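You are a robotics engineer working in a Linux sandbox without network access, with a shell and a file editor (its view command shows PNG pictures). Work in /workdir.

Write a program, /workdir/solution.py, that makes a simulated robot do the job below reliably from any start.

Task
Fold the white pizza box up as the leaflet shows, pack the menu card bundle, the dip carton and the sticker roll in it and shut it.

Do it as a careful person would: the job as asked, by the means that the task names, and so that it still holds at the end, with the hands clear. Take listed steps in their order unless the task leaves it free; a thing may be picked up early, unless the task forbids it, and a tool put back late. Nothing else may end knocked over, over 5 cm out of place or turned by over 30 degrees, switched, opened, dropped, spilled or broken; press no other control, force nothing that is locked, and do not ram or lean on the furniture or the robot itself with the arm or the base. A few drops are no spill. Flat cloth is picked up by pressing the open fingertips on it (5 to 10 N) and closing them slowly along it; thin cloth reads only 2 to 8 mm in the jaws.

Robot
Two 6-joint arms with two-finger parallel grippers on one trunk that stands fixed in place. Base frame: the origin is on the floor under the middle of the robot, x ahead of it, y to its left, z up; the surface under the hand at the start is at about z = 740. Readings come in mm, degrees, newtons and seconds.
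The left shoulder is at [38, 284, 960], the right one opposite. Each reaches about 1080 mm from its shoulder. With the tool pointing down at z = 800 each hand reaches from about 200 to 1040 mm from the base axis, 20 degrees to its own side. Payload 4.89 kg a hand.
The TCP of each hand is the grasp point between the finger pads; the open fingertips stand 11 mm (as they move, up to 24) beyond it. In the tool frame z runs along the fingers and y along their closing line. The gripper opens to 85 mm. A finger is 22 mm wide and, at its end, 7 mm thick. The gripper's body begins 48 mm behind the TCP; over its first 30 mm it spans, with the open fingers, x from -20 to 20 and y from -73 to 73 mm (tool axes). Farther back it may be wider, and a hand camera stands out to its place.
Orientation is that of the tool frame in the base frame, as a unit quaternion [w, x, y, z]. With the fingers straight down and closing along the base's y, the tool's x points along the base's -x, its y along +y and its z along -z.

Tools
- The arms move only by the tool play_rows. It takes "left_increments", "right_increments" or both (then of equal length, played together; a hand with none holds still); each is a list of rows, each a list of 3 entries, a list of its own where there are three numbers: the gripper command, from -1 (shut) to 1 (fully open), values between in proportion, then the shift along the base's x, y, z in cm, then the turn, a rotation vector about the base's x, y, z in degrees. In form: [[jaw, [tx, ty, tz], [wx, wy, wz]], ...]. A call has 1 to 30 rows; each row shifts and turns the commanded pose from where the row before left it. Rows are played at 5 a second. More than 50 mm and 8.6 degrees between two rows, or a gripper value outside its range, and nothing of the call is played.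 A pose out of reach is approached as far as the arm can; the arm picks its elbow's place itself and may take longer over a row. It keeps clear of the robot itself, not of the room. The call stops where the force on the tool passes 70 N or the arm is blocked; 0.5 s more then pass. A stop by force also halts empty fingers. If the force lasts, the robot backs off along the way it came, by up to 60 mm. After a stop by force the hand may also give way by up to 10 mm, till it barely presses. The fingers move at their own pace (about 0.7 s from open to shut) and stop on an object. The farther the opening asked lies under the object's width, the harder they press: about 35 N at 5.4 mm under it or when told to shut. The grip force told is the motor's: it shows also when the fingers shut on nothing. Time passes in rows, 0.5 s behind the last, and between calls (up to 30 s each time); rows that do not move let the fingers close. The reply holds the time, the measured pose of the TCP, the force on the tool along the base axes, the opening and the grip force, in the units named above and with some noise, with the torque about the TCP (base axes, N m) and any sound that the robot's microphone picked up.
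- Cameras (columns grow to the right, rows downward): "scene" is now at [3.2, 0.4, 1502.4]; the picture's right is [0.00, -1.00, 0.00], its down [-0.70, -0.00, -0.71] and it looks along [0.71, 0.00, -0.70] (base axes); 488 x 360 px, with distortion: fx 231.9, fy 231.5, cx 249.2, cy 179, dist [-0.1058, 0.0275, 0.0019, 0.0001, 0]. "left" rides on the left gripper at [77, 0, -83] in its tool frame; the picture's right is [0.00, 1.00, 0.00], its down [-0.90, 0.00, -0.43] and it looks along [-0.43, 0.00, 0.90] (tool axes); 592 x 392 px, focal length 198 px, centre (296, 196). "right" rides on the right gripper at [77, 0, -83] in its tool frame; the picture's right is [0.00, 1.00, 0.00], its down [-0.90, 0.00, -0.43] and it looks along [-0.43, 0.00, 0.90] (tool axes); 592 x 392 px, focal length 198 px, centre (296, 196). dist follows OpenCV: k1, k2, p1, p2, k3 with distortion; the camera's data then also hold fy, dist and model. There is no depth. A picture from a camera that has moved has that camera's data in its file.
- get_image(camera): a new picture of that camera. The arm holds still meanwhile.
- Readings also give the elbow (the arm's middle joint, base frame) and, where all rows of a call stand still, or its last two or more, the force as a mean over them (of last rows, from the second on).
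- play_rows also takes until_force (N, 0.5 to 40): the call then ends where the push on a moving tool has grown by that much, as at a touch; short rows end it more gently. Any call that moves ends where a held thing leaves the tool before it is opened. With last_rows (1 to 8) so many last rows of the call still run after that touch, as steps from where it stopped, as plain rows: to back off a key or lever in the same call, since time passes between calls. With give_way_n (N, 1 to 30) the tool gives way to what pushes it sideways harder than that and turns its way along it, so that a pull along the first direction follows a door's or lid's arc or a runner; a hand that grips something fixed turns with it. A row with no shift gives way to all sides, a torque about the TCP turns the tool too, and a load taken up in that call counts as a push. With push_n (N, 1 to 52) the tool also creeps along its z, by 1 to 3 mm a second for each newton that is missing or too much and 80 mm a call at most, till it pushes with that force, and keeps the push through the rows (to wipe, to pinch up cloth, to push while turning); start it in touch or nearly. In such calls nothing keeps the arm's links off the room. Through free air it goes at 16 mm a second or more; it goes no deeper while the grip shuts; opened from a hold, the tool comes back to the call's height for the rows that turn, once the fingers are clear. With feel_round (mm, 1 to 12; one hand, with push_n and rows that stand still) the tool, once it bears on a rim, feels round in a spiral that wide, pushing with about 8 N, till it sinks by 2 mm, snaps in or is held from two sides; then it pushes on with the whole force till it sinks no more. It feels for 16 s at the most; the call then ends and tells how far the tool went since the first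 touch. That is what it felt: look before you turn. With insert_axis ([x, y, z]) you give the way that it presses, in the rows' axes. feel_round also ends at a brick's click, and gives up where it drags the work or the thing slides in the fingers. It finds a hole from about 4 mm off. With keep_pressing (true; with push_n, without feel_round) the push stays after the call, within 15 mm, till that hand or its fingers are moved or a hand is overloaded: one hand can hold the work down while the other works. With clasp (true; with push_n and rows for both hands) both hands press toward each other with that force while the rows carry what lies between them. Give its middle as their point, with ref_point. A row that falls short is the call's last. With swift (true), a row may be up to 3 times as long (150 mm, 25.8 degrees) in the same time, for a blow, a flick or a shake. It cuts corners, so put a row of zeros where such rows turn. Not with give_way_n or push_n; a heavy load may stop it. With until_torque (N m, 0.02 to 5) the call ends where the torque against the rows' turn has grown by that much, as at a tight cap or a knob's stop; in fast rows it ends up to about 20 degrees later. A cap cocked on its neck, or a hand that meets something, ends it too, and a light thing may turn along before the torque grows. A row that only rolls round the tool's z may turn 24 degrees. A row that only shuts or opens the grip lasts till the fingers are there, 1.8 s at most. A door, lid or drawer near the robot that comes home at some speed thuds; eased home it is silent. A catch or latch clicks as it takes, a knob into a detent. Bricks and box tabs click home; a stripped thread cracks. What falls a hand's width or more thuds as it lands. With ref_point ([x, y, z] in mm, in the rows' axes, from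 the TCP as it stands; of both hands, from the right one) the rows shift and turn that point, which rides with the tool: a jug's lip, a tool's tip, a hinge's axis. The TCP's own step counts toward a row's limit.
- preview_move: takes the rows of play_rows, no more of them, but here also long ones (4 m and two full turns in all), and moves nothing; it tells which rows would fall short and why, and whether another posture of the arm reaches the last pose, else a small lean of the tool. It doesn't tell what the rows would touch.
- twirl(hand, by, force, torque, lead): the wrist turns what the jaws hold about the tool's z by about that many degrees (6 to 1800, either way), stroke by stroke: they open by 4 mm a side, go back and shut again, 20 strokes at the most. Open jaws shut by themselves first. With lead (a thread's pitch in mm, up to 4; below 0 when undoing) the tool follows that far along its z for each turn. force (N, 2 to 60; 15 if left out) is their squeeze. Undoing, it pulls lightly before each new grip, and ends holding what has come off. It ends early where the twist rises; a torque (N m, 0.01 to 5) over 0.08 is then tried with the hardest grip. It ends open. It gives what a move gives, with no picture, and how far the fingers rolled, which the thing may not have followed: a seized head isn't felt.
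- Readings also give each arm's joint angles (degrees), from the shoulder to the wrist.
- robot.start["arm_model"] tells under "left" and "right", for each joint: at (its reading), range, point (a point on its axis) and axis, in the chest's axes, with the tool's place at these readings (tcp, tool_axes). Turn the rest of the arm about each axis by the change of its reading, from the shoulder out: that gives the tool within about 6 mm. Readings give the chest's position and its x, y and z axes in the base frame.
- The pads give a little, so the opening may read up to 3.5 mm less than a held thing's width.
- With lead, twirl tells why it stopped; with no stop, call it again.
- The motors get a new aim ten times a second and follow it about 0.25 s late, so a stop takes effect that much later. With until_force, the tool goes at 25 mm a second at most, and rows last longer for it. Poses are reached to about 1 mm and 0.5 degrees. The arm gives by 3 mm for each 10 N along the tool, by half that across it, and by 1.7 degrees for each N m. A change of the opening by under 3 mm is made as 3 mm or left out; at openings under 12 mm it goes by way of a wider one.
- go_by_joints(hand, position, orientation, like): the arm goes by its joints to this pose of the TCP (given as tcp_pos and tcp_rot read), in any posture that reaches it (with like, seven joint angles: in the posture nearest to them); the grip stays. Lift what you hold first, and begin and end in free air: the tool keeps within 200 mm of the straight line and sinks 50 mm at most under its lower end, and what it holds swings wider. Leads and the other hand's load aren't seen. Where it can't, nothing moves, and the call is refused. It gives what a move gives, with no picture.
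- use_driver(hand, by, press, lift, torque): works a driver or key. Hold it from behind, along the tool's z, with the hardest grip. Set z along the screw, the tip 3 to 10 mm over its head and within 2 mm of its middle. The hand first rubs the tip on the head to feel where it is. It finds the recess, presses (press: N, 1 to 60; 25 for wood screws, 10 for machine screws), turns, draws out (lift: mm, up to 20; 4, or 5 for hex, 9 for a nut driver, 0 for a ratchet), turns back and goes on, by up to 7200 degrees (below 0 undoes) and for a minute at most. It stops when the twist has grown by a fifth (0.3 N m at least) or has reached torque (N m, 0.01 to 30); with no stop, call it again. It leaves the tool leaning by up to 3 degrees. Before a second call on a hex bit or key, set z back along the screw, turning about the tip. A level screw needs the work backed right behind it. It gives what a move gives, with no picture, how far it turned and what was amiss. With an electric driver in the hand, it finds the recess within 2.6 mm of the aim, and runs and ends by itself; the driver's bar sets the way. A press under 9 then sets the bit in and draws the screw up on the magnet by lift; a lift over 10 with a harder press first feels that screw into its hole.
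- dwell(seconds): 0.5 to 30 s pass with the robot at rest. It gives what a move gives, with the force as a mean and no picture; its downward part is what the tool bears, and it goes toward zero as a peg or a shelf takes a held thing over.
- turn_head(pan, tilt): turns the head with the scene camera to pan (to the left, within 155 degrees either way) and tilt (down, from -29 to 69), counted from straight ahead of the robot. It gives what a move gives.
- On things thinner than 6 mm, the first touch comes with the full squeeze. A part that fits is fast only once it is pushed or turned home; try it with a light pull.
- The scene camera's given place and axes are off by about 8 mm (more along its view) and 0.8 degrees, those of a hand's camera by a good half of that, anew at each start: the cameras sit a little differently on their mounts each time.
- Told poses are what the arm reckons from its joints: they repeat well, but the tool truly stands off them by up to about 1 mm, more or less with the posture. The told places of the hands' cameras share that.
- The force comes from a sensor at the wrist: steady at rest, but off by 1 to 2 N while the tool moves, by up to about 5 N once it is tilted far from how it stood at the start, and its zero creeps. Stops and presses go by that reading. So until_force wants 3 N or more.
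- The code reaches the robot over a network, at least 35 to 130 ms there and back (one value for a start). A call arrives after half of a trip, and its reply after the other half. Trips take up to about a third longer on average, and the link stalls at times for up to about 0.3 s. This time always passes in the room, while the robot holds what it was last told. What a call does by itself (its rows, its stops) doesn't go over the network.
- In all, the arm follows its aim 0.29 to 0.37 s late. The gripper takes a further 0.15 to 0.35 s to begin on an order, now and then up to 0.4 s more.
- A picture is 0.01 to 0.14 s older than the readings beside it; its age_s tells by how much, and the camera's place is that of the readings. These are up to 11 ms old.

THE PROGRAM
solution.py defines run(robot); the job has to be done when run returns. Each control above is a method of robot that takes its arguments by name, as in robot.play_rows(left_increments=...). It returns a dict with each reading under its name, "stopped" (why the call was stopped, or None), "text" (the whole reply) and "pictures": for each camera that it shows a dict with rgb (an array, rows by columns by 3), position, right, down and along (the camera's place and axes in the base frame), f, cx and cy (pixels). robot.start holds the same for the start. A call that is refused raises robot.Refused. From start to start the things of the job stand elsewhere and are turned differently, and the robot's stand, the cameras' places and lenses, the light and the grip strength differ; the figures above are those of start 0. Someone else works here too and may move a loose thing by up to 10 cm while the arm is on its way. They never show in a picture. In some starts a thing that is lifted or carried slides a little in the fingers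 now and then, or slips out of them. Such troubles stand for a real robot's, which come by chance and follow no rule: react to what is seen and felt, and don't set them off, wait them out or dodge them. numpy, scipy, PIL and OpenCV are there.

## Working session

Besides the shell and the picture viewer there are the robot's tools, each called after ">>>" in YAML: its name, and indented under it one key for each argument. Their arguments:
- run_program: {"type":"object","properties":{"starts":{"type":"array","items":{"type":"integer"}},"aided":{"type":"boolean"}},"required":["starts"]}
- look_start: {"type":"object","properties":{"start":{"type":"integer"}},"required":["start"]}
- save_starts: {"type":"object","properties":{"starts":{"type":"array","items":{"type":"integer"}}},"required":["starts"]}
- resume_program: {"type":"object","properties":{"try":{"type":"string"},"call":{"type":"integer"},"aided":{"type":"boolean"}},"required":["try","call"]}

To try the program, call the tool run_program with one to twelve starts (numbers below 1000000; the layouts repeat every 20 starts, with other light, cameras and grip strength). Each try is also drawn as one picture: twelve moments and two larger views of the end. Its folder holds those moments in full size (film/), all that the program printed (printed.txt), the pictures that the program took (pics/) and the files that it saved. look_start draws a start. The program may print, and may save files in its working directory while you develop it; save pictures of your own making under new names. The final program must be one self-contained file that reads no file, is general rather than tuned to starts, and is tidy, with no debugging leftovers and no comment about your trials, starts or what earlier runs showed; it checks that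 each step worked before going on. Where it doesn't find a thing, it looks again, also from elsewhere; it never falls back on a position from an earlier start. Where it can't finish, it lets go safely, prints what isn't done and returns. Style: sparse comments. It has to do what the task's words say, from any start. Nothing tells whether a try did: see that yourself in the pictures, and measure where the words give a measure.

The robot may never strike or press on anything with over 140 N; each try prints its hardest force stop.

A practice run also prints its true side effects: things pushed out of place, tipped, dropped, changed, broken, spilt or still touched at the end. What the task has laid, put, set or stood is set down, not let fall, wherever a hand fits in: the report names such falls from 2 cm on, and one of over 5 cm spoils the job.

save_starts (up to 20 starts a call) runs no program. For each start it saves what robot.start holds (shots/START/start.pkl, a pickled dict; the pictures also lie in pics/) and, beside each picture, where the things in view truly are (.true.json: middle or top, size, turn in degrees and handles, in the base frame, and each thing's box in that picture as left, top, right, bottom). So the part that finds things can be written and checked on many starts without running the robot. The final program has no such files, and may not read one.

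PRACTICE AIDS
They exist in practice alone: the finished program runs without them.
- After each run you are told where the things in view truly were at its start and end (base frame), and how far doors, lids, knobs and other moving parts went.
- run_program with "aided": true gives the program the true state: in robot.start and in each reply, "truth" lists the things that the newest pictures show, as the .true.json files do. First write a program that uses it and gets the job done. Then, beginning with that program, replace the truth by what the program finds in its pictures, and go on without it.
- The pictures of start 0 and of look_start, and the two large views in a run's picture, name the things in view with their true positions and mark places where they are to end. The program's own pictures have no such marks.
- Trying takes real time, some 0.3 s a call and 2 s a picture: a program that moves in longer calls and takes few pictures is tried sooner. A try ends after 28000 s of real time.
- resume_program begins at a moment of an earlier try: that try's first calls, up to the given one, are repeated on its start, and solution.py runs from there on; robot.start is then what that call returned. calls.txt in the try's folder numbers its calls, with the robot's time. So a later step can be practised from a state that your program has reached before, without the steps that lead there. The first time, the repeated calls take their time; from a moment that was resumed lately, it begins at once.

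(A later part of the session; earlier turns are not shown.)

```bash
cd /workdir && cat src/a_base.py src/b_model.py
```

```text
"""Fold a pizza box from its flat blank, pack three things in it and shut it.

Box frame: origin under the middle of the box's floor, y toward the lid, x away
from the robot, z up. Lengths are in mm, angles in degrees, forces in newtons.
"""
import re
from contextlib import suppress

import cv2
import numpy as np
from scipy.optimize import least_squares
from scipy.spatial.transform import Rotation

HANDS = ("left", "right")
X, Y, Z = UPRIGHT = np.eye(3)
ZERO = np.zeros(3)
DOWN = np.diag([-1.0, 1.0, -1.0])
ARM_AXIS = {"left": np.array([60.0, 420.0]), "right": np.array([60.0, -420.0])}
TABLE = 740.0
TRIES = 4


class Trouble(Exception):
    """A move went wrong; the step can be tried again."""


class Unfinished(Exception):
    """The job cannot go on."""


def other(hand):
    return HANDS[1 - HANDS.index(hand)]


def vec(*values):
    return np.array(values, float)


def sind(angle):
    return np.sin(np.radians(angle))


def cosd(angle):
    return np.cos(np.radians(angle))


def heading(direction):
    return np.degrees(np.arctan2(direction[1], direction[0]))


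def wrap(angle, period=360):
    return (angle + period / 2) % period - period / 2


def rot(axis, angle=1.0):
    return cv2.Rodrigues(np.radians(np.asarray(axis, float) * angle))[0]


def rotvec(matrix):
    return Rotation.from_matrix(matrix).as_rotvec(degrees=True)


def lean(toward_x, toward_y):
    return rot(vec(-toward_y, toward_x, 0))


def finger_length(opening):
    """How far the fingertips stand beyond the TCP."""
    return float(np.interp(opening, [0, 21, 43, 64, 85], [24.5, 24.6, 22.8, 18.6, 11.5]))


def overreach(hand, p, R):
    """How much farther out this pose lies than the arm reaches with ease."""
    wrist = p - 242 * R[:, 2]
    limit = np.hypot(100 + np.sqrt(max(805 ** 2 - (wrist[2] - 960) ** 2, 0)), 134)
    return np.linalg.norm(wrist[:2] - ARM_AXIS[hand]) - limit


def inward(hand, p):
    way = np.append(ARM_AXIS[hand] - p[:2], 0)
    return way / np.linalg.norm(way)


def in_reach(hand, goal):
    p, R, w = goal
    return p + inward(hand, p) * max(0, overreach(hand, p, R)), R, w


class Rig:
    """Both arms. A goal is (TCP position, rotation, opening)."""

    def __init__(self, robot):
        self.robot = robot
        self.reading = robot.start
        self.aim = {h: (*self.pose(h), min(85.0, robot.start[h + "_width"])) for h in HANDS}
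        self.clicks = 0

    def call(self, control, **arguments):
        reply = getattr(self.robot, control)(**arguments)
        if "left_tcp_pos" in reply:
            self.reading = reply
        for sounds in re.findall(r"heard:(.*)", reply["text"]):
            self.clicks += sounds.count("click")
        return reply

    def pose(self, hand):
        w, *xyz = self.reading[hand + "_tcp_rot"]
        return vec(*self.reading[hand + "_tcp_pos"]), Rotation.from_quat([*xyz, w]).as_matrix()

    def tip(self, hand):
        p, R = self.pose(hand)
        return p + R[:, 2] * finger_length(self.aim[hand][2])

    def force(self, hand):
        return vec(*self.reading[hand + "_force"])

    def shifted(self, hand, shift=ZERO, opening=None):
        p, R, w = self.aim[hand]
        return p + shift, R, w if opening is None else opening

    def wait(self, seconds):
        self.call("dwell", seconds=seconds)

    def _cut(self, hand, path, step):
        (p0, R0, _), goals = self.aim[hand], []
        for p, R, w in path:
            turn = rotvec(R @ R0.T)
            n = int(np.ceil(max(1, np.linalg.norm(p - p0) / step, np.linalg.norm(turn) / 8.4)))
            goals += [(p0 + (p - p0) * k / n, rot(turn, k / n) @ R0, w) for k in range(1, n + 1)]
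            p0, R0 = p, R
        return goals

    def _rows(self, hand, goals):
        rows = []
        for goal in goals:
            (p0, R0, _), (p, R, w) = self.aim[hand], goal
            rows.append([w / 42.5 - 1, ((p - p0) / 10).tolist(), rotvec(R @ R0.T).tolist()])
            self.aim[hand] = goal
        return rows

    def move(self, paths, step=45, carrying=False, **options):
        """Play a list of goals for each hand; True if a touch ended the move."""
        todo = {h: self._cut(h, path, step) for h, path in paths.items()}
        n = max(map(len, todo.values()))
        todo = {h: goals + goals[-1:] * (n - len(goals)) for h, goals in todo.items()}
        for first in range(0, n, 30):
            rows = {h + "_increments": self._rows(h, goals[first:first + 30]) for h, goals in todo.items()}
            reply = self.call("play_rows", **rows, **options)
            stopped = reply["stopped"]
            # A row that falls short ends the call as well, but is not told as a stop.
            short = re.search(r"out of reach.*?row (\d+).*?short by ([\d.]+)", reply["text"])
            if not (stopped or short):
                continue
            self.reckon(todo)
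            if not stopped:
                if float(short[2]) > 12 or "meet" in short[0]:
                    raise Trouble("the arm does not get there")
                played = first + int(short[1])
            elif "held thing" in stopped and not carrying:
                played = max(first + int(re.search(r"row (\d+)", stopped)[1]) - 2, 0)
            elif "until_force" in options and not re.search("held thing|passed its limit", stopped):
                return True
            else:
                raise Trouble(stopped)
            return played < n and self.move({h: goals[played:] for h, goals in todo.items()}, step, carrying, **options)
        return False

    def reckon(self, hands):
        """A stop or a press leaves the aim off the true pose, so take that anew."""
        for h in hands:
            self.aim[h] = (*self.pose(h), self.aim[h][2])

    def lift(self, hands, height):
        self.move({h: [in_reach(h, self.shifted(h, height * Z))] for h in hands})
        self.reckon(hands)

    def grip(self, hand, opening):
        self.move({hand: [self.shifted(hand, opening=opening)] * 5})

    def holding(self, hand):
        return self.reading[hand + "_width"] > self.aim[hand][2] + 1.2 and self.reading[hand + "_finger_force"] > 2

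    def let_go(self):
        self.reckon(HANDS)
        for hand in filter(self.holding, HANDS):
            self.grip(hand, min(self.reading[hand + "_width"] + 30, 85))
        self.lift(HANDS, 70)

    def travel(self, goals, height, careful=0, **options):
        """Up to that height of the TCP, across and down, by feel from the careful height on."""
        paths = {}
        for hand, (p, R, w) in goals.items():
            p0, R0, w0 = self.aim[hand]
            roll0, roll = heading(-R0[:, 0]), heading(-R[:, 0])
            tilt0, tilt = rotvec(R0 @ DOWN @ rot(Z, -roll0)), rotvec(R @ DOWN @ rot(Z, -roll))
            start, end = vec(*p0[:2], max(height, p0[2])), vec(*p[:2], max(height, p[2]))
            n = int(np.ceil(max(1, np.linalg.norm(end - start) / 45,
                                (abs(roll - roll0) + np.linalg.norm(tilt - tilt0)) / 8.4)))
            across = [(start + (end - start) * k,
                       rot(tilt0 + (tilt - tilt0) * k) @ rot(Z, roll0 + (roll - roll0) * k) @ DOWN, w)
                      for k in np.arange(1, n + 1) / n]
            above = [in_reach(hand, goal) for goal in [(start, R0, w0)] * int(start[2] > p0[2]) + across]
            paths[hand] = above + [(vec(*p[:2], max(careful, p[2])), R, w)]
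        self.move(paths, **options)
        low = {hand: [goal] for hand, goal in goals.items() if goal[0][2] < careful}
        if low and self.move(low, until_force=10, **options):
            raise Trouble("something is in the hand's way")


CARD = 3.0
SIDES = (("near", -1), ("far", 1))
BACK_HINGE = vec(0, 91.5, 1.5)
WALLS = ("near side", "far side")
CHAIN = ("front wall", "wall top", "inner wall")
LID = ("back wall", "lid", "flap")


def make_panels():
    """Each panel's parent and flat outline; an outline begins and ends at the panel's hinge."""
    def across(*half):
        return list(half) + [(-x, y) for x, y in half[::-1]]

    panels = {
        "floor": (None, across((86.5, -91.5), (86.5, 91.5))),
        "front wall": ("floor", across((86.5, -91.5), (86.5, -144.5))),
        "wall top": ("front wall", across((83.5, -144.5), (83.5, -151.5))),
        "inner wall": ("wall top", across((83.5, -151.5), (82, -203.3))),
        "back wall": ("floor", across((86.5, 91.5), (86.5, 144.5))),
        "lid": ("back wall", across((82, 144.5), (82, 317.7))),
        "flap": ("lid", across((77, 317.7), (66, 361.9))),
    }
    for word, s in SIDES:
        def mirror(*points, end=1):
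            return [(s * x, end * y) for x, y in points]

        panels[f"{word} side"] = ("floor", mirror((86.5, -88.2), (140, -88.2), (140, 88.2), (86.5, 88.2)))
        for which, end in (("front", -1), ("back", 1)):
            panels[f"{word} {which} ear"] = (f"{word} side", mirror(
                (88.5, 88.2), (88.5, 148.3), (126, 148.3), (138, 133), (138, 88.2), end=end))
        panels[f"{word} wing"] = ("lid", mirror(
            (82, 149), (94, 154), (106, 165), (117, 180), (127, 201), (127, 294), (82, 310.5)))
    return {name: (parent, np.array([(x, y, CARD / 2) for x, y in outline])) for name, (parent, outline) in panels.items()}


def make_rim():
    """Points along every panel's outline: panel number, flat place and direction."""
    points = []
    for number, (_, outline) in enumerate(PANELS.values()):
        for a, b in zip(outline, np.roll(outline, -1, axis=0)):
            length = np.linalg.norm(b - a)
            count = int(length / 7)
            points += [(number, a + (b - a) * (k + 1) / (count + 1), (b - a) / length) for k in range(count)]
    return tuple(map(np.array, zip(*points)))


PANELS = make_panels()
RIM = make_rim()


class Box:
    """Where the box lies and how far each crease is folded."""

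    def __init__(self, x, y, yaw, table=TABLE):
        self.angles = dict.fromkeys(PANELS, 0.0)
        self.framed = self.known_frames = None
        self.sign = 1 if cosd(yaw) > 0 else -1
        self.put(x, y, yaw, table)

    def put(self, x, y, yaw, table=None):
        self.origin = vec(x, y, self.origin[2] if table is None else table)
        self.yaw = yaw
        self.axes = rot(Z, yaw) @ np.diag([self.sign, 1, 1])

    def pose(self):
        return vec(*self.origin[:2], self.yaw)

    def world(self, points):
        return self.origin + points @ self.axes.T

    def local(self, points):
        return (points - self.origin) @ self.axes

    def frames(self):
        """Rotations and shifts that take the flat panels to their folded places."""
        if self.framed != self.angles:
            frames = {"floor": (UPRIGHT, ZERO)}
            for name, (parent, outline) in list(PANELS.items())[1:]:
                hinge, side = outline[-1] - outline[0], outline[1] - outline[0]
                turn = self.angles[name] * np.sign(hinge[0] * side[1] - hinge[1] * side[0])
                R, (R0, t0) = rot(hinge / np.linalg.norm(hinge), turn), frames[parent]
                frames[name] = (R0 @ R, t0 + R0 @ (outline[0] - R @ outline[0]))
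            self.framed, self.known_frames = dict(self.angles), tuple(map(np.array, zip(*frames.values())))
        return self.known_frames

    def folded(self, panels, flat):
        """Where flat points of a named panel, or of numbered ones, now are in the base frame."""
        R, t = (part[list(PANELS).index(panels) if isinstance(panels, str) else panels] for part in self.frames())
        return self.world((R @ flat[..., None])[..., 0] + t)

    def solids(self):
        return [self.folded(name, np.vstack([outline - Z, outline + Z])) for name, (_, outline) in PANELS.items()]

    def support(self, place):
        """Height of the table, or of the floor, back wall or open lid at that place."""
        x, y, _ = self.local(vec(*place[:2], 0))
        _, along, up = self.local(np.array([self.folded(name, PANELS[name][1][0]) for name in ("front wall", *LID)])).T
        return self.origin[2] + (np.interp(y, along, up + CARD / 2, 0, 0) if abs(x) < 86 else 0)

    def height(self):
        return np.vstack(self.solids())[:, 2].max() - self.origin[2]


class Thing:
    """A thing to pack. The jaws close across its width, which is its own y."""

    def __init__(self, name, size, hues, saturation, slot, symmetry):
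        self.name, self.size, self.hues, self.saturation = name, vec(*size), hues, saturation
        self.slot, self.symmetry = vec(*slot, CARD), symmetry
        self.pose, self.level, self.fallen = None, TABLE, False

    def solid(self, grow=0):
        if self.symmetry < 90:
            turns = np.arange(0, 360, 22.5)
            corners = np.column_stack([cosd(turns), sind(turns)])
        else:
            corners = vec((1, 1), (1, -1), (-1, -1), (-1, 1))
        points = np.array([(*corner * (self.size[:2] / 2 + grow), z) for z in (0, self.size[2]) for corner in corners])
        return points @ rot(Z, self.pose[2]).T + (*self.pose[:2], self.level)


def make_things():
    return [Thing("menu card bundle", (90, 54, 18), (335, 18), 0.25, (0, 52), 180),
            Thing("dip carton", (50, 50, 24), (85, 172), 0.18, (-38, -24), 90),
            Thing("sticker roll", (52, 52, 22), (33, 80), 0.33, (38, -24), 15)]
```

```bash
cd /workdir && cat src/d_fold.py
```

```text
class Folder:
    """The steps of the leaflet. One hand holds the card down while the other folds."""

    def __init__(self, rig, eyes, make_room):
        self.rig, self.eyes, self.box, self.make_room = rig, eyes, eyes.box, make_room
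        self.lid_hand, self.front_hand = HANDS[::self.box.sign]

    def at(self, place, tilt=UPRIGHT, opening=0, corner=ZERO, roll=0):
        """Goal that puts a corner of the fingertips at a place in the box frame."""
        box = self.box
        tcp = vec(*place) - tilt @ (corner - finger_length(opening) * Z)
        return box.world(tcp), box.axes @ tilt @ rot(Z, roll) @ DOWN @ np.diag([1, box.sign, 1]), opening

    def travel(self, goals, height=145):
        self.rig.travel(goals, self.box.origin[2] + height, self.box.origin[2] + 90)

    def viewpoint(self, hand, clear_of=None, height=190):
        side, y = (1, 240) if hand == self.lid_hand else (-1, -30)
        if clear_of is not None:
            y = side * max(side * y, side * clear_of + 140)
        return in_reach(hand, self.at((35, y, max(height, self.box.height() + 45 * (side > 0))), lean(6, 10 * side)))

    def withdraw(self, first):
        for hand in (first, other(first)):
            self.rig.lift([hand], 40)
            beside = self.box.local(self.rig.tip(other(hand)))[1]
            self.travel({hand: self.viewpoint(hand, beside)}, max(145, self.box.height() + 60))

    def inspect(self, names=(), height=190):
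        """Look at the box with both hands; if it is not as expected, again from higher up."""
        for height, names in ((height, names), (290, dict.fromkeys([*names, *LID])), (330, list(PANELS)[1:])):
            try:
                self.travel({h: self.viewpoint(h, height=height) for h in HANDS}, self.box.height() + 70)
            except Trouble:
                self.rig.let_go()
                continue
            if self.eyes.look(HANDS, names):
                return
        raise Unfinished("the box cannot be made out")

    def step(self, what, action, names, done, packed=False):
        for _ in range(TRIES):
            if not packed:
                self.make_room()
            try:
                action()
            except Trouble:
                self.rig.let_go()
            self.inspect(names, 250 if packed else 190)
            if done():
                return
        raise Unfinished(what)

    def press(self, hand, place, tilt, newton, corner=ZERO, roll=0, height=145):
        """Come down on the card at that place and stay pressing."""
        rig = self.rig
        p, R, w = self.at(place, tilt, 0, corner, roll)
        self.travel({hand: (p + 20 * Z, R, w)}, height)
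        if not rig.move({hand: [(p - 12 * Z, R, w)]}, step=3.3, until_force=3) or abs(rig.pose(hand)[0][2] - p[2]) > 9:
            raise Trouble("the card is not under the hand")
        # The arm stretches outward as it bears down; drawing back keeps the card in place.
        back = 0.07 * newton * inward(hand, p)
        rig.move({hand: [rig.shifted(hand, back * k) for k in (0.3, 0.6, 0.85, 1, 1)]},
                 push_n=newton, keep_pressing=True, insert_axis=[0, 0, -1])

    def glance(self, hand, names=()):
        """A look with one hand while the other holds the box."""
        held = self.rig.tip(other(hand))
        before = self.box.local(held)
        self.travel({hand: self.viewpoint(hand, before[1])})
        if not self.eyes.look([hand], names) or np.linalg.norm(self.box.local(held) - before) > 12:
            raise Trouble("the box has moved")

    def hold(self, hand, place, tilt, newton, corner=ZERO, roll=0):
        worker = other(hand)
        self.travel({worker: self.viewpoint(worker, place[1])})
        self.press(hand, place, tilt, newton, corner, roll)
        self.glance(worker)

    def pry(self, hand, hinge, outward, length, roll, top=58):
        """Bite into a flat panel's edge and lever it up; it springs back to some 20 degrees."""
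        rig, tilt = self.rig, rot(np.cross(Z, outward), 3)

        def edge(angle, bite, up):
            place = (vec(*hinge, 1.5 + up) + ((length - bite) * cosd(angle) + 1.5 * sind(angle)) * outward
                     + ((length - bite) * sind(angle) - 1.5 * cosd(angle)) * Z)
            return self.at(place, tilt, 0, -11 * outward, roll)

        def thrust(angle):
            return rig.force(hand) @ self.box.axes @ (outward * cosd(angle) + Z * sind(angle))

        def feel(bite):
            touched = rig.move({hand: [edge(0, bite, -7)]}, step=2.2, until_force=3)
            return rig.pose(hand)[0][2] - edge(0, bite, 0)[0][2] if touched else None

        self.travel({hand: edge(0, -7, 10)})
        level = feel(-7)
        if level is not None and level > -2:
            level = min(level, 1) - 2
        else:
            # No table under the finger: it has to come in above the table's edge, yet below the card's top.
            rig.move({hand: [edge(0, -7, 10), edge(0, 34, 10)]})
            level = np.clip(feel(34) or 0, 1.5, 4.5) - 2.4
            rig.move({hand: [edge(0, 34, 10), edge(0, -7, 10), edge(0, -7, level)]})
        rig.move({hand: [edge(0, bite, level) for bite in (-4, -2, 0, 2, 5, 8, 11)]})
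        bite = 11 + np.clip((27 - thrust(0)) / 2.3, 0, 7)
        rig.move({hand: [edge(0, bite, level)]})
        if thrust(0) < 14:
            raise Trouble("no hold on the panel's edge")
        rig.move({hand: [edge(a, bite - np.interp(a, [35, top], [0, 4]), level) for a in np.linspace(0, top, 11)[1:]]})
        raised = thrust(top - 8) > 4
        rig.move({hand: [edge(0.8 * top, 0, level), edge(0.55 * top, -8, level)]})
        if not raised:
            raise Trouble("the panel slid off the finger")

    def sweep(self, hand, hinge, outward, length, roll, start, top, seconds, aside=ZERO):
        """Push a raised panel over and hold it: the crease keeps some 0.6 of that angle."""
        def face(angle, gap=0.0):
            depth = np.interp(angle, [30, 90], [18, 13])
            radius, drop = (length - depth, 0) if angle > 90 else (length, depth)
            place = (vec(*hinge, 1.5) + (radius * cosd(angle) + 1.5 * sind(angle) + gap) * outward
                     + (radius * sind(angle) - 1.5 * cosd(angle) - drop) * Z)
            place[2] = max(place[2], 4)
            return self.at(place + aside * np.clip((angle - 60) / 50, 0, 1), UPRIGHT, 0, -11 * outward, roll)

        begin = face(start, length * (1 - cosd(start)) + 6)
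        if np.linalg.norm(begin[0] - self.rig.aim[hand][0]) > 60:
            self.travel({hand: begin})
        angles = np.linspace(start, top, int((top - start) / 10) + 2)
        self.rig.move({hand: [begin] + [face(a, np.interp(a, [start, 80], [-3, 0])) for a in angles]})
        self.rig.wait(seconds)
        p, R, w = face(min(70, 0.45 * top), 8)
        self.rig.move({hand: [face(a) for a in np.linspace(top, min(top, 95), 4)[1:]] + [(p + 35 * Z, R, w)]})

    def fold(self, name, holder, spot, hinge, outward, length, top, enough, roll=0, aside=ZERO):
        worker, angles = other(holder), self.box.angles
        extra = iter((0, 8, 14, 14))

        def action():
            self.hold(holder, (*spot, 3), lean(0, 25 if holder == self.lid_hand else -25), 50)
            start = min(angles[name], 60)
            if start < 18:
                self.pry(worker, hinge, outward, length, roll)
            more = next(extra) if start >= 60 else 0
            self.sweep(worker, hinge, outward, length, roll, max(start, 22), min(top + more, 180), 6, aside)
            self.withdraw(worker)

        ears = [ear for ear, (parent, _) in PANELS.items() if parent == name]
        self.step(f"the {name} is not folded", action, [name, *ears], lambda: angles[name] >= enough)

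    def sides(self):
        for word, s in SIDES:
            self.fold(f"{word} side", self.lid_hand, (-45 * s, 25), (86.5 * s, 20), s * X, 53.5, 160, 84, aside=-55 * Y)

    def ear(self, side, end, wall):
        up, inward = vec(side * cosd(wall), 0, sind(wall)), vec(-side * sind(wall), 0, cosd(wall))

        def face(angle, radius=44, height=9):
            along = end * Y * cosd(angle) + inward * sind(angle)
            normal = end * Y * sind(angle) - inward * cosd(angle)
            level = vec(*normal[:2], 0) / np.linalg.norm(normal[:2])
            place = vec(side * 86.5, end * 88.2, 1.5) + height * up + radius * along + 1.5 * normal
            return self.at(place + level * (11 * abs(level[0]) + 9 * abs(level[1])))

        hand = self.front_hand
        self.travel({hand: face(-45, 40, 20)}, 95)
        self.rig.move({hand: [face(a, 44, np.interp(a, [0, 90], [20, 9])) for a in np.linspace(-25, 155, 14)]})
        self.rig.wait(2)
        self.rig.move({hand: [face(a) for a in (135, 115, 95, 75, 62)]})
        self.rig.lift([hand], 60)

    def ears(self):
        angles = self.box.angles
        ears = {f"{word} {which} ear": (s, end, f"{word} side")
                for word, s in SIDES for which, end in (("front", -1), ("back", 1))}

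        def action():
            self.hold(self.lid_hand, (0, 215, 3), lean(0, 15), 30, roll=-90)
            for name, (s, end, wall) in ears.items():
                if angles[name] < 70:
                    self.ear(s, end, angles[wall])
            self.withdraw(self.front_hand)

        self.step("the ears are not folded in", action, [*ears, *WALLS], lambda: min(angles[name] for name in ears) >= 70)

    def curl_front(self):
        """Raise the front panels and push them over, so that they stay curled inward."""
        rig, hand, angles = self.rig, self.front_hand, self.box.angles

        def finger(*path):
            return [self.at((0, y, z), corner=11 * Y, roll=90) for y, z in path]

        if sum(angles[name] for name in CHAIN) < 15:
            self.pry(hand, (0, -148), -Y, 53.5, 90, top=60)
        else:
            self.travel({hand: finger((-215, 4))[0]})
        rig.move({hand: finger((-206, 4), (-196, 4), (-190, 14), (-183, 26), (-174, 38), (-163, 50), (-150, 60),
                               (-135, 68), (-120, 73), (-105, 76), (-90, 77), (-75, 77), (-60, 73))})
        rig.wait(4)
        rig.move({hand: finger((-90, 80), (-120, 88), (-150, 100))})
        angles.update(zip(CHAIN, (43, 1, 38)))
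        self.glance(hand, CHAIN)

    def roll_front_in(self):
        """Pinch the front wall double over the ears, and press its tabs home from above."""
        rig, hand, helper, angles, x = self.rig, self.front_hand, self.lid_hand, self.box.angles, 45

        def straddle(y, z, tilt, opening):
            return self.at((x, y, z), lean(0, -tilt), opening, -opening / 2 * Y)

        def pinch(z, *openings):
            rig.move({hand: [self.at((x, -88, z), opening=opening) for opening in openings]})

        self.hold(helper, (0, 50, 3), lean(0, 25), 48)
        if angles["front wall"] < 30:
            self.curl_front()
        # The outer finger stands the front wall up, the inner one lays the inner wall over.
        self.travel({hand: straddle(-212, 27, 40, 50)}, 135)
        way = [straddle(*key) for key in (
            (-165, 38, 40, 50), (-135, 42, 40, 50), (-115, 44, 40, 50), (-96, 45, 40, 50),
            (-95, 45, 28, 46), (-95, 43, 16, 40), (-95, 39, 7, 34), (-95, 32, 0, 30))]
        for goal in way:
            rig.move({hand: [goal]}, step=15)
        pinch(28, 20, 20, 20, 20, 0, 0, 0, 0)
        if rig.reading[hand + "_width"] > 26:
            rig.move({hand: [(p, R, 70) for p, R, _ in way[:0:-1]]}, step=15)
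            return self.withdraw(hand)
        pinch(18, 0)
        pinch(18, 16, 16, 16, 16)
        pinch(12, 16)
        rig.grip(hand, 10)
        rig.lift([helper], 40)
        beside = self.at((-70, 10, 85), lean(-35, 12), corner=-11 * X)
        self.travel({helper: beside}, 90)
        self.press(helper, (-60, -87, 57), lean(-35, 12), 35, -11 * X, height=90)
        rig.grip(hand, 0)
        rig.grip(hand, 30)
        rig.lift([hand], 55)
        rig.lift([helper], 35)
        rig.move({helper: [beside]})
        self.withdraw(helper)

    def front(self):
        rig, hand, angles = self.rig, self.front_hand, self.box.angles

        def action():
            nonlocal seated
            if angles["front wall"] < 86:
                return self.roll_front_in()
            self.press(hand, (0, -88, 56), UPRIGHT, 40, roll=90)
            rig.wait(1)
            self.withdraw(hand)
            seated = True

        rig.clicks, seated = 0, False
        self.step("the inner wall's tabs have not clicked home", action, [*CHAIN, *WALLS],
                  lambda: angles["front wall"] >= 86 and (rig.clicks >= 2 or seated))
        angles.update(dict.fromkeys([*CHAIN, "near front ear", "far front ear"], 90))

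    def flap(self, top, enough):
        self.fold("flap", self.front_hand, (0, 200), (0, 317.7), Y, 44, top, enough, roll=-90)

    def hold_floor(self):
        self.hold(self.front_hand, (0, -10, 3), lean(-5, -14), 35)

    def swing(self):
        """Stand the back wall up by the flap, then lay the lid back so far that it stays a little raised."""
        rig, hand, angles = self.rig, self.lid_hand, self.box.angles

        def pinch(angle, opening, out=0):
            slope = min(angle + max(angles["flap"], 52), 125)
            place = BACK_HINGE + (226.2 * rot(X, angle) + 22 * rot(X, slope) + out * rot(X, angle + angles["flap"])) @ Y
            return self.at(place, rot(X, slope - 90) @ lean(-18, 0), opening)

        def action():
            self.hold_floor()
            start = angles["back wall"] + 0.77 * angles["lid"]
            self.travel({hand: pinch(start, 34, 40)}, self.box.height() + 70)
            rig.move({hand: [pinch(start, 34)] * 2 + [pinch(start, 0)] * 6}, step=15)
            if rig.reading[hand + "_width"] < 1:
                raise Trouble("the flap is not in the jaws")
            rig.move({hand: [pinch(a, 0) for a in np.linspace(start, 90, 19)]})
            rig.move({hand: [pinch(a, 0) for a in np.linspace(85, 16, 12)]})
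            rig.wait(3)
            rig.move({hand: [pinch(16, 34)] * 5 + [pinch(20, 34, 45)]})
            angles["back wall"] = 22
            self.withdraw(hand)

        self.step("the back wall is not folded", action, LID, lambda: angles["back wall"] >= 9)

    def lay_lid_flat(self):
        angles = self.box.angles

        def action():
            self.hold_floor()
            self.press(self.lid_hand, (0, 158, 3), lean(0, 18), 15, height=self.box.height() + 70)
            self.rig.wait(10)
            angles.update({"back wall": 0, "lid": 0})
            self.withdraw(self.lid_hand)

        self.step("the lid does not lie flat", action, LID, lambda: angles["back wall"] + angles["lid"] < 5)
        angles.update({"back wall": 0, "lid": 0})

    def back_wall(self):
        """The flap is first turned up just enough to get hold of."""
        self.flap(68, 26)
        self.swing()

    def wings_and_flap(self):
        """They are folded against the table; then the back wall is raised again."""
        self.lay_lid_flat()
        for word, s in SIDES:
            self.fold(f"{word} wing", self.front_hand, (-45 * s, 220), (82 * s, 225), s * X, 44, 176, 94, aside=50 * Y)
        self.flap(104, 42)
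        self.swing()

    def shut(self):
        rig, hand, tucker, angles = self.rig, self.lid_hand, self.front_hand, self.box.angles

        def push(wall, lid, radius, tilt=30, opening=85):
            place = BACK_HINGE + rot(X, wall) @ (53 * Y + rot(X, lid) @ vec(0, radius, -1.5))
            place[2] = max(place[2], 16 + opening * sind(tilt))
            return self.at(place, lean(0, tilt), opening, -(opening / 2 + 6.5) * Y)

        def corner(lid):
            """One finger on the lid, the other against the back wall."""
            return push(90, lid, 81.7 / sind(lid))

        def tuck(lid, flap, radius, gap=0):
            place = BACK_HINGE + 53 * Z + rot(X, 90 + lid) @ (173.2 * Y + rot(X, flap) @ vec(0, radius, -1.5 - gap))
            return self.at(place, lean(0, -40), 0, vec(0, 9.5, 2.5))

        def action():
            self.hold(tucker, (0, -88, 55), lean(0, -45), 25, -6.5 * Y)
            start, bend, flap = angles["back wall"], angles["lid"], angles["flap"]
            self.travel({hand: push(start - 8, bend, 235, 42, 0)}, self.box.height() + 70)
            closing = [(start - 8, bend, 160, 42, 0)] + [(wall, max(lid, bend), *rest) for wall, lid, *rest in (
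                (20, 0, 158, 42, 0), (35, 0, 155, 40, 40), (50, 0, 150, 40), (70, 5, 130, 40), (85, 10, 105, 35),
                (90, 20, 85), (90, 35, 78), (90, 50, 78)) if wall > start]
            rig.move({hand: [push(*key) for key in closing]}, step=15)
            rig.lift([tucker], 22)
            rig.move({tucker: [self.at((0, -150, 100), lean(0, -45))]}, step=15)
            rig.move({hand: [push(90, 60, 78), push(90, 67, 82)]}, step=10)
            rig.move({tucker: [tuck(65, flap, 58, 20)] * int(flap < 40) + [tuck(65, flap, 26, 22), tuck(65, flap, 24, 6)]})
            rig.move({tucker: [tuck(65, f, 24) for f in np.linspace(flap + 10, 118, 9)], hand: [corner(67)]}, step=8)
            down = ((68, 24), (71, 23), (74, 21), (77, 19), (80, 16))
            rig.move({tucker: [tuck(lid, 118, r) for lid, r in down], hand: [corner(lid + 1) for lid, _ in down]}, step=12)
            rig.move({tucker: [rig.shifted(tucker, self.box.axes @ vec(0, -12, 4)), self.at((0, -130, 100), lean(0, -40))]}, step=10)
            rig.move({hand: [corner(84), corner(87), corner(89)]}, step=8)
            rig.wait(1)
            rig.move({hand: [rig.shifted(hand, self.box.axes @ vec(0, 8, 10)), rig.shifted(hand, self.box.axes @ vec(0, 60, 120))]})
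            # A lid that has not caught springs back to about here.
            angles.update(zip(LID, (54, 50, 55)))

        self.step("the lid is not shut", action, LID,
                  lambda: angles["back wall"] >= 80 and angles["back wall"] + angles["lid"] >= 173, packed=True)
```

```bash
cd /workdir && cat src/c_eyes.py
```

```text
GOOD_FIT = 0.65
CELL = 8
GRID = np.stack(np.meshgrid(np.arange(0, 1400, CELL), np.arange(-1100, 1100, CELL), TABLE, indexing="ij"), -1)[:, :, 0]


class View:
    """A picture from a hand's camera, with maps of how warm its pixels are beside the blue table."""

    BLUE = np.float32([92, 108, 125])
    FINGERS = np.array([(-32, 10), (32, 10), (45, 65), (95, 75), (290, 200), (-290, 200), (-95, 75), (-45, 65)])

    def __init__(self, rig, hand, mount):
        picture = rig.call("get_image", camera=hand)["pictures"][hand]
        self.hand, self.mount = hand, mount
        self.position = vec(*picture["position"])
        self.axes = np.array([picture[axis] for axis in ("right", "down", "along")], float)
        self.focal, self.centre = picture["f"], vec(picture["cx"], picture["cy"])
        self.rgb = picture["rgb"].astype(np.float32)
        self.clear = self.unhidden(*rig.pose(other(hand)))
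        pixels = self.rgb[self.clear & (self.rgb[..., 2] > 50) & (self.rgb[..., 2] > self.rgb[..., 1])]
        relative = (self.rgb + 1) / np.float32(np.median(pixels, axis=0) if len(pixels) > 2000 else self.BLUE)
        self.balanced = relative * self.BLUE
        red, green, blue = cv2.split(relative)
        self.table = (abs(red / blue - 1) < 0.2) & (abs(green / blue - 1) < 0.12) & (blue > 0.4) & self.clear
        warmth = red - np.maximum(green, (green + blue) / 2)
        tint = warmth / (red + 0.3)
        vivid = cv2.morphologyEx(np.uint8(red > 1.9 * blue), cv2.MORPH_OPEN, np.ones((4, 4)))
        foreign = (cv2.dilate(vivid, np.ones((3, 3))) > 0) | (red < 0.8)
        self.warmth = warmth * (1 - vivid)
        self.card = np.where(foreign, -1, np.clip((tint - 0.09) * 25, -1, 1)) * self.clear
        self.brown = cv2.morphologyEx(cv2.GaussianBlur(tint, (0, 0), 0.8), cv2.MORPH_TOPHAT, np.ones((9, 9))) * self.clear

    def unhidden(self, p, R):
        """Mask of what neither this hand's shut fingers nor the other hand cover."""
        mask = np.ones(self.rgb.shape[:2], np.uint8)
        cv2.fillPoly(mask, [np.int32(self.FINGERS + self.centre)], 0)
        balls = [(0, 0, z, np.clip(30 - 0.6 * z, 25, 62)) for z in range(20, -400, -25)] + [(x, 0, -97, 30) for x in (-45, 50, 80)]
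        for *place, radius in balls:
            centre = p + R @ place
            depth = (centre - self.position) @ self.axes[2]
            if depth > radius + 10:
                corners = centre + radius * np.vstack([self.axes, -self.axes])
                cv2.fillConvexPoly(mask, cv2.convexHull(np.int32(self.project(corners))), 0)
        return mask > 0

    def project(self, points, mount=None):
        mount = self.mount if mount is None else mount
        local = ((points - self.position) @ self.axes.T - mount[:3]) @ rot(mount[3:])
        return np.clip(self.centre + self.focal * local[..., :2] / np.maximum(local[..., 2:], 1), -5000, 5000)

    def coloured(self, thing):
        hue, saturation, value = cv2.split(cv2.cvtColor(self.balanced, cv2.COLOR_RGB2HSV))
        low, high = thing.hues
        strong = saturation > np.where(self.rgb.max(axis=2) > 240, 0.18, thing.saturation)
        return np.uint8(((hue - low) % 360 < (high - low) % 360) & strong & (value > 28) & self.clear)

    def sample(self, image, pixels):
        pixels = np.float32(pixels)
        flat = pixels.reshape(-1, 1, 2) if pixels.ndim == 2 else pixels
        return cv2.remap(np.float32(image), flat, None, cv2.INTER_LINEAR).reshape(pixels.shape[:-1])

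    def silhouette(self, solids):
        mask = np.zeros(self.rgb.shape[:2], np.uint8)
        pixels = np.int32(16 * self.project(np.vstack(solids)))
        for corners in np.split(pixels, np.cumsum([len(solid) for solid in solids])[:-1]):
            cv2.fillConvexPoly(mask, cv2.convexHull(corners), 1, shift=4)
        return mask

    def overlap(self, image, solids):
        mask = self.silhouette(solids)
        return cv2.mean(image, mask)[0] * cv2.countNonZero(mask)

    def edges(self, box, reach):
        """Points on the box's outline: panel, flat place, pixel found and outward normal."""
        panels, flat, tangents = RIM
        here, ahead, above = (self.project(box.folded(panels, flat + d)) for d in (ZERO, tangents, Z))
        normals = (ahead - here) @ [[0, 1], [-1, 0]]
        normals /= np.linalg.norm(normals, axis=1, keepdims=True) + 1e-9
        mask = self.silhouette(box.solids())
        normals *= np.where(self.sample(mask, here + 4 * normals) > 0.5, -1, 1)[:, None]
        flat = flat + np.sign(((above - here) * normals).sum(axis=1))[:, None] * Z * CARD / 2
        here = self.project(box.folded(panels, flat))
        steps = np.arange(-reach - 1, reach + 1.1, 0.5)
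        across = here[:, None] + steps[:, None] * normals[:, None]
        inside = self.sample(mask, across)
        keep = (inside[:, steps >= 2].max(axis=1) < 0.5) & (self.sample(self.clear, across).min(axis=1) > 0.99)
        profile = self.sample(self.warmth, across)
        drop = np.maximum(profile[:, :-4] - profile[:, 4:], 0)
        near = abs(steps[2:-2] - steps[2:-2][drop.argmax(axis=1), None]) <= 1.5
        weight = near * drop ** 2 + 1e-12
        found = here + normals * (weight @ steps[2:-2] / weight.sum(axis=1))[:, None]
        sharp = keep & (drop.max(axis=1) > 0.06)
        return panels[sharp], flat[sharp], found[sharp], normals[sharp], keep.sum()


def climb(score, start, steps, halvings):
    """Pattern search for the best score."""
    best, value = np.array(start, float), score(start)
    for scale in 0.5 ** np.arange(halvings + 1):
        for _ in range(15):
            before = value
            for step in np.vstack([np.diag(steps), -np.diag(steps)]) * scale:
                trial = score(best + step)
                if trial > value:
                    best, value = best + step, trial
            if value == before:
                break
    return best, value


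def chart(views, images, height=0):
    """The sum of these maps of the pictures, laid out on the table's grid."""
    return sum(view.sample(image, view.project(GRID + height * Z)) for view, image in zip(views, images))


class Eyes:
    """Keeps the model of the box in step with what the hands' cameras show."""

    def __init__(self, rig):
        self.rig, self.box, self.latest = rig, None, []
        self.table_edge = 0
        self.mounts = {hand: np.zeros(6) for hand in HANDS}

    def views(self, hands):
        self.latest = [View(self.rig, hand, self.mounts[hand]) for hand in hands]
        return list(self.latest)

    def find_blank(self, views):
        """Match the flat outline against a map of the table; True if it stands out."""
        card, half = np.clip(chart(views, [view.card for view in views]), -1, 1), 48
        best = (0,)
        for yaw in range(0, 360, 5):
            shape = np.zeros((2 * half + 1,) * 2, np.uint8)
            for solid in Box(0, 0, yaw).solids():
                cv2.fillConvexPoly(shape, cv2.convexHull(np.int32(np.round(solid[:, 1::-1] / CELL) + half)), 1)
            band = cv2.dilate(shape, np.ones((7, 7))) - shape
            match = cv2.matchTemplate(card, np.float32(shape / shape.sum() - band / band.sum()), cv2.TM_CCORR)
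            i, j = np.unravel_index(match.argmax(), match.shape)
            best = max(best, (match.max(), *GRID[i + half, j + half, :2], yaw))
        self.box = Box(*best[1:]) if best[0] > 1 else None
        return self.box is not None

    def polish(self, views, names=(), reaches=(6, 4, 3), calibrate=False):
        """Fit the outline by least squares; returns the share of it that lies on edges."""
        box = self.box
        mounts = list(self.mounts.values()) if calibrate else []
        guess = np.concatenate([box.pose(), [box.angles[name] for name in names], np.zeros(6 * len(mounts))])
        spread = np.concatenate([[50, 50, 20], [8] * len(names), [3, 3, 5, 0.4, 0.4, 0.4] * len(mounts)])

        def take(values):
            box.put(*values[:3])
            box.angles.update(zip(names, values[3:]))
            for mount, error in zip(mounts, values[3 + len(names):].reshape(-1, 6)):
                mount[:] = error

        def misses(values):
            take(values)
            return np.concatenate([((view.project(box.folded(panels, flat)) - found) * normals).sum(axis=1)
                                   for view, (panels, flat, found, normals, _) in zip(views, edges)])

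        def residuals(values):
            miss = misses(values)
            return np.append(miss / np.sqrt(1 + abs(miss) / 0.7), (values - guess) / spread)

        values = np.concatenate([guess[:3 + len(names)], *mounts])
        for reach in reaches:
            edges = [view.edges(box, reach) for view in views]
            values = least_squares(residuals, values, x_scale=spread, max_nfev=12).x
            miss = misses(values)
        return (abs(miss) < 1.5).sum() / max(60, sum(edge[-1] for edge in edges))

    def agreement(self, views, names=()):
        """How much card the outline covers, and how brown the named panels' cut edges are."""
        solids = self.box.solids()
        score = sum(view.overlap(view.card, solids) for view in views)
        for name in names:
            if name.endswith("ear"):
                top = self.box.folded(name, np.linspace(*PANELS[name][1][-2:], 12))
                score += sum(1500 * view.sample(view.brown, view.project(top)).mean() for view in views)
        return score

    def shift_to(self, views):
        def score(pose):
            self.box.put(*pose)
            return self.agreement(views)

        self.box.put(*climb(score, self.box.pose(), (12, 12, 3), 2)[0])

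    def bend_to(self, views, names):
        angles, results = self.box.angles, []

        def score(name, angle):
            angles[name] = angle
            return self.agreement(views, [name])

        for start in ({name: angles[name] for name in names}, dict.fromkeys(names, 0), dict.fromkeys(names, 90)):
            angles.update(start)
            for name in 2 * names:
                low = -75 if name.endswith("ear") else -8
                rough = max(range(low, 121, 8), key=lambda angle: score(name, angle))
                angles[name] = max(np.arange(rough - 6, rough + 7, 2.0), key=lambda angle: score(name, angle))
            results.append((self.agreement(views, names), len(results), dict(angles)))
        angles.update(max(results)[2])

    def fit(self, views, names):
        for _ in range(3):
            before = self.box.origin
            if names:
                self.bend_to(views, names)
            self.shift_to(views)
            quality = self.polish(views, names)
            if quality > 0.8 and np.linalg.norm(self.box.origin - before) < 5:
                break
        return quality

    def look(self, hands, names=()):
        """Measure the box's place and the named creases anew; True if the model fits."""
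        box, views, fits = self.box, self.views(hands), []
        pose, angles, along = box.pose(), dict(box.angles), box.axes[:, 1]
        for shift in (0, -30, 30, -65, 65, -100):
            box.put(*pose + shift * along)
            box.angles.update(angles)
            fits.append((self.fit(views, list(names)), -abs(shift), shift, box.pose(), dict(box.angles)))
            if fits[-1][0] > 0.85:
                break
        quality, _, _, *best = max(fits)
        if quality > GOOD_FIT:
            pose, angles = best
        box.put(*pose)
        box.angles.update(angles)
        return quality > GOOD_FIT

    def find(self, thing, views, within=None):
        """Fit the thing's shape to patches of its colour, within that far of its last place; True if one fits."""
        colours = [view.coloured(thing) for view in views]
        evidence = [np.float32(1.2 * colour - 0.2 * view.clear - 0.8 * view.table) for view, colour in zip(views, colours)]
        ground = [np.uint8(view.table | (view.silhouette(self.box.solids()) > colour) & view.clear)
                  for view, colour in zip(views, colours)]
        clear = [np.uint8(view.clear) for view in views]

        def total(images, grow=0):
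            return sum(view.overlap(image, [thing.solid(grow)]) for view, image in zip(views, images))

        def score(pose):
            thing.pose, thing.level = pose, self.box.support(pose)
            return total(evidence)

        patches = chart(views, colours, 0.7 * thing.size[2]) / np.maximum(chart(views, clear, 0.7 * thing.size[2]), 1)
        peaks = cv2.blur(patches, (7, 7)) - 2 * cv2.blur(patches, (19, 19))
        peaks[GRID[..., 0] < self.table_edge] = -2
        if within:
            peaks[np.linalg.norm(GRID[..., :2] - thing.pose[:2], axis=2) > within] = -2
        best = (0, thing.pose, thing.level)
        for _ in range(3):
            x, y, _ = GRID.reshape(-1, 3)[peaks.argmax()]
            peaks[np.hypot(GRID[..., 0] - x, GRID[..., 1] - y) < 60] = -1
            pose = max((vec(x, y, yaw) for yaw in range(0, thing.symmetry, 15)), key=score)
            pose, _ = climb(score, pose, (8, 8, 8 * (thing.symmetry >= 90)), 4)
            fill = score(pose) / max(total(clear), 250)
            alone = (total(ground, 16) - total(ground, 6)) / max(total(clear, 16) - total(clear, 6), 1)
            if fill > 0.25 and alone > 0.55 and fill + alone > best[0]:
                best = (fill + alone, pose, thing.level)
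        thing.pose, thing.level = best[1:]
        return best[0] > 0
```

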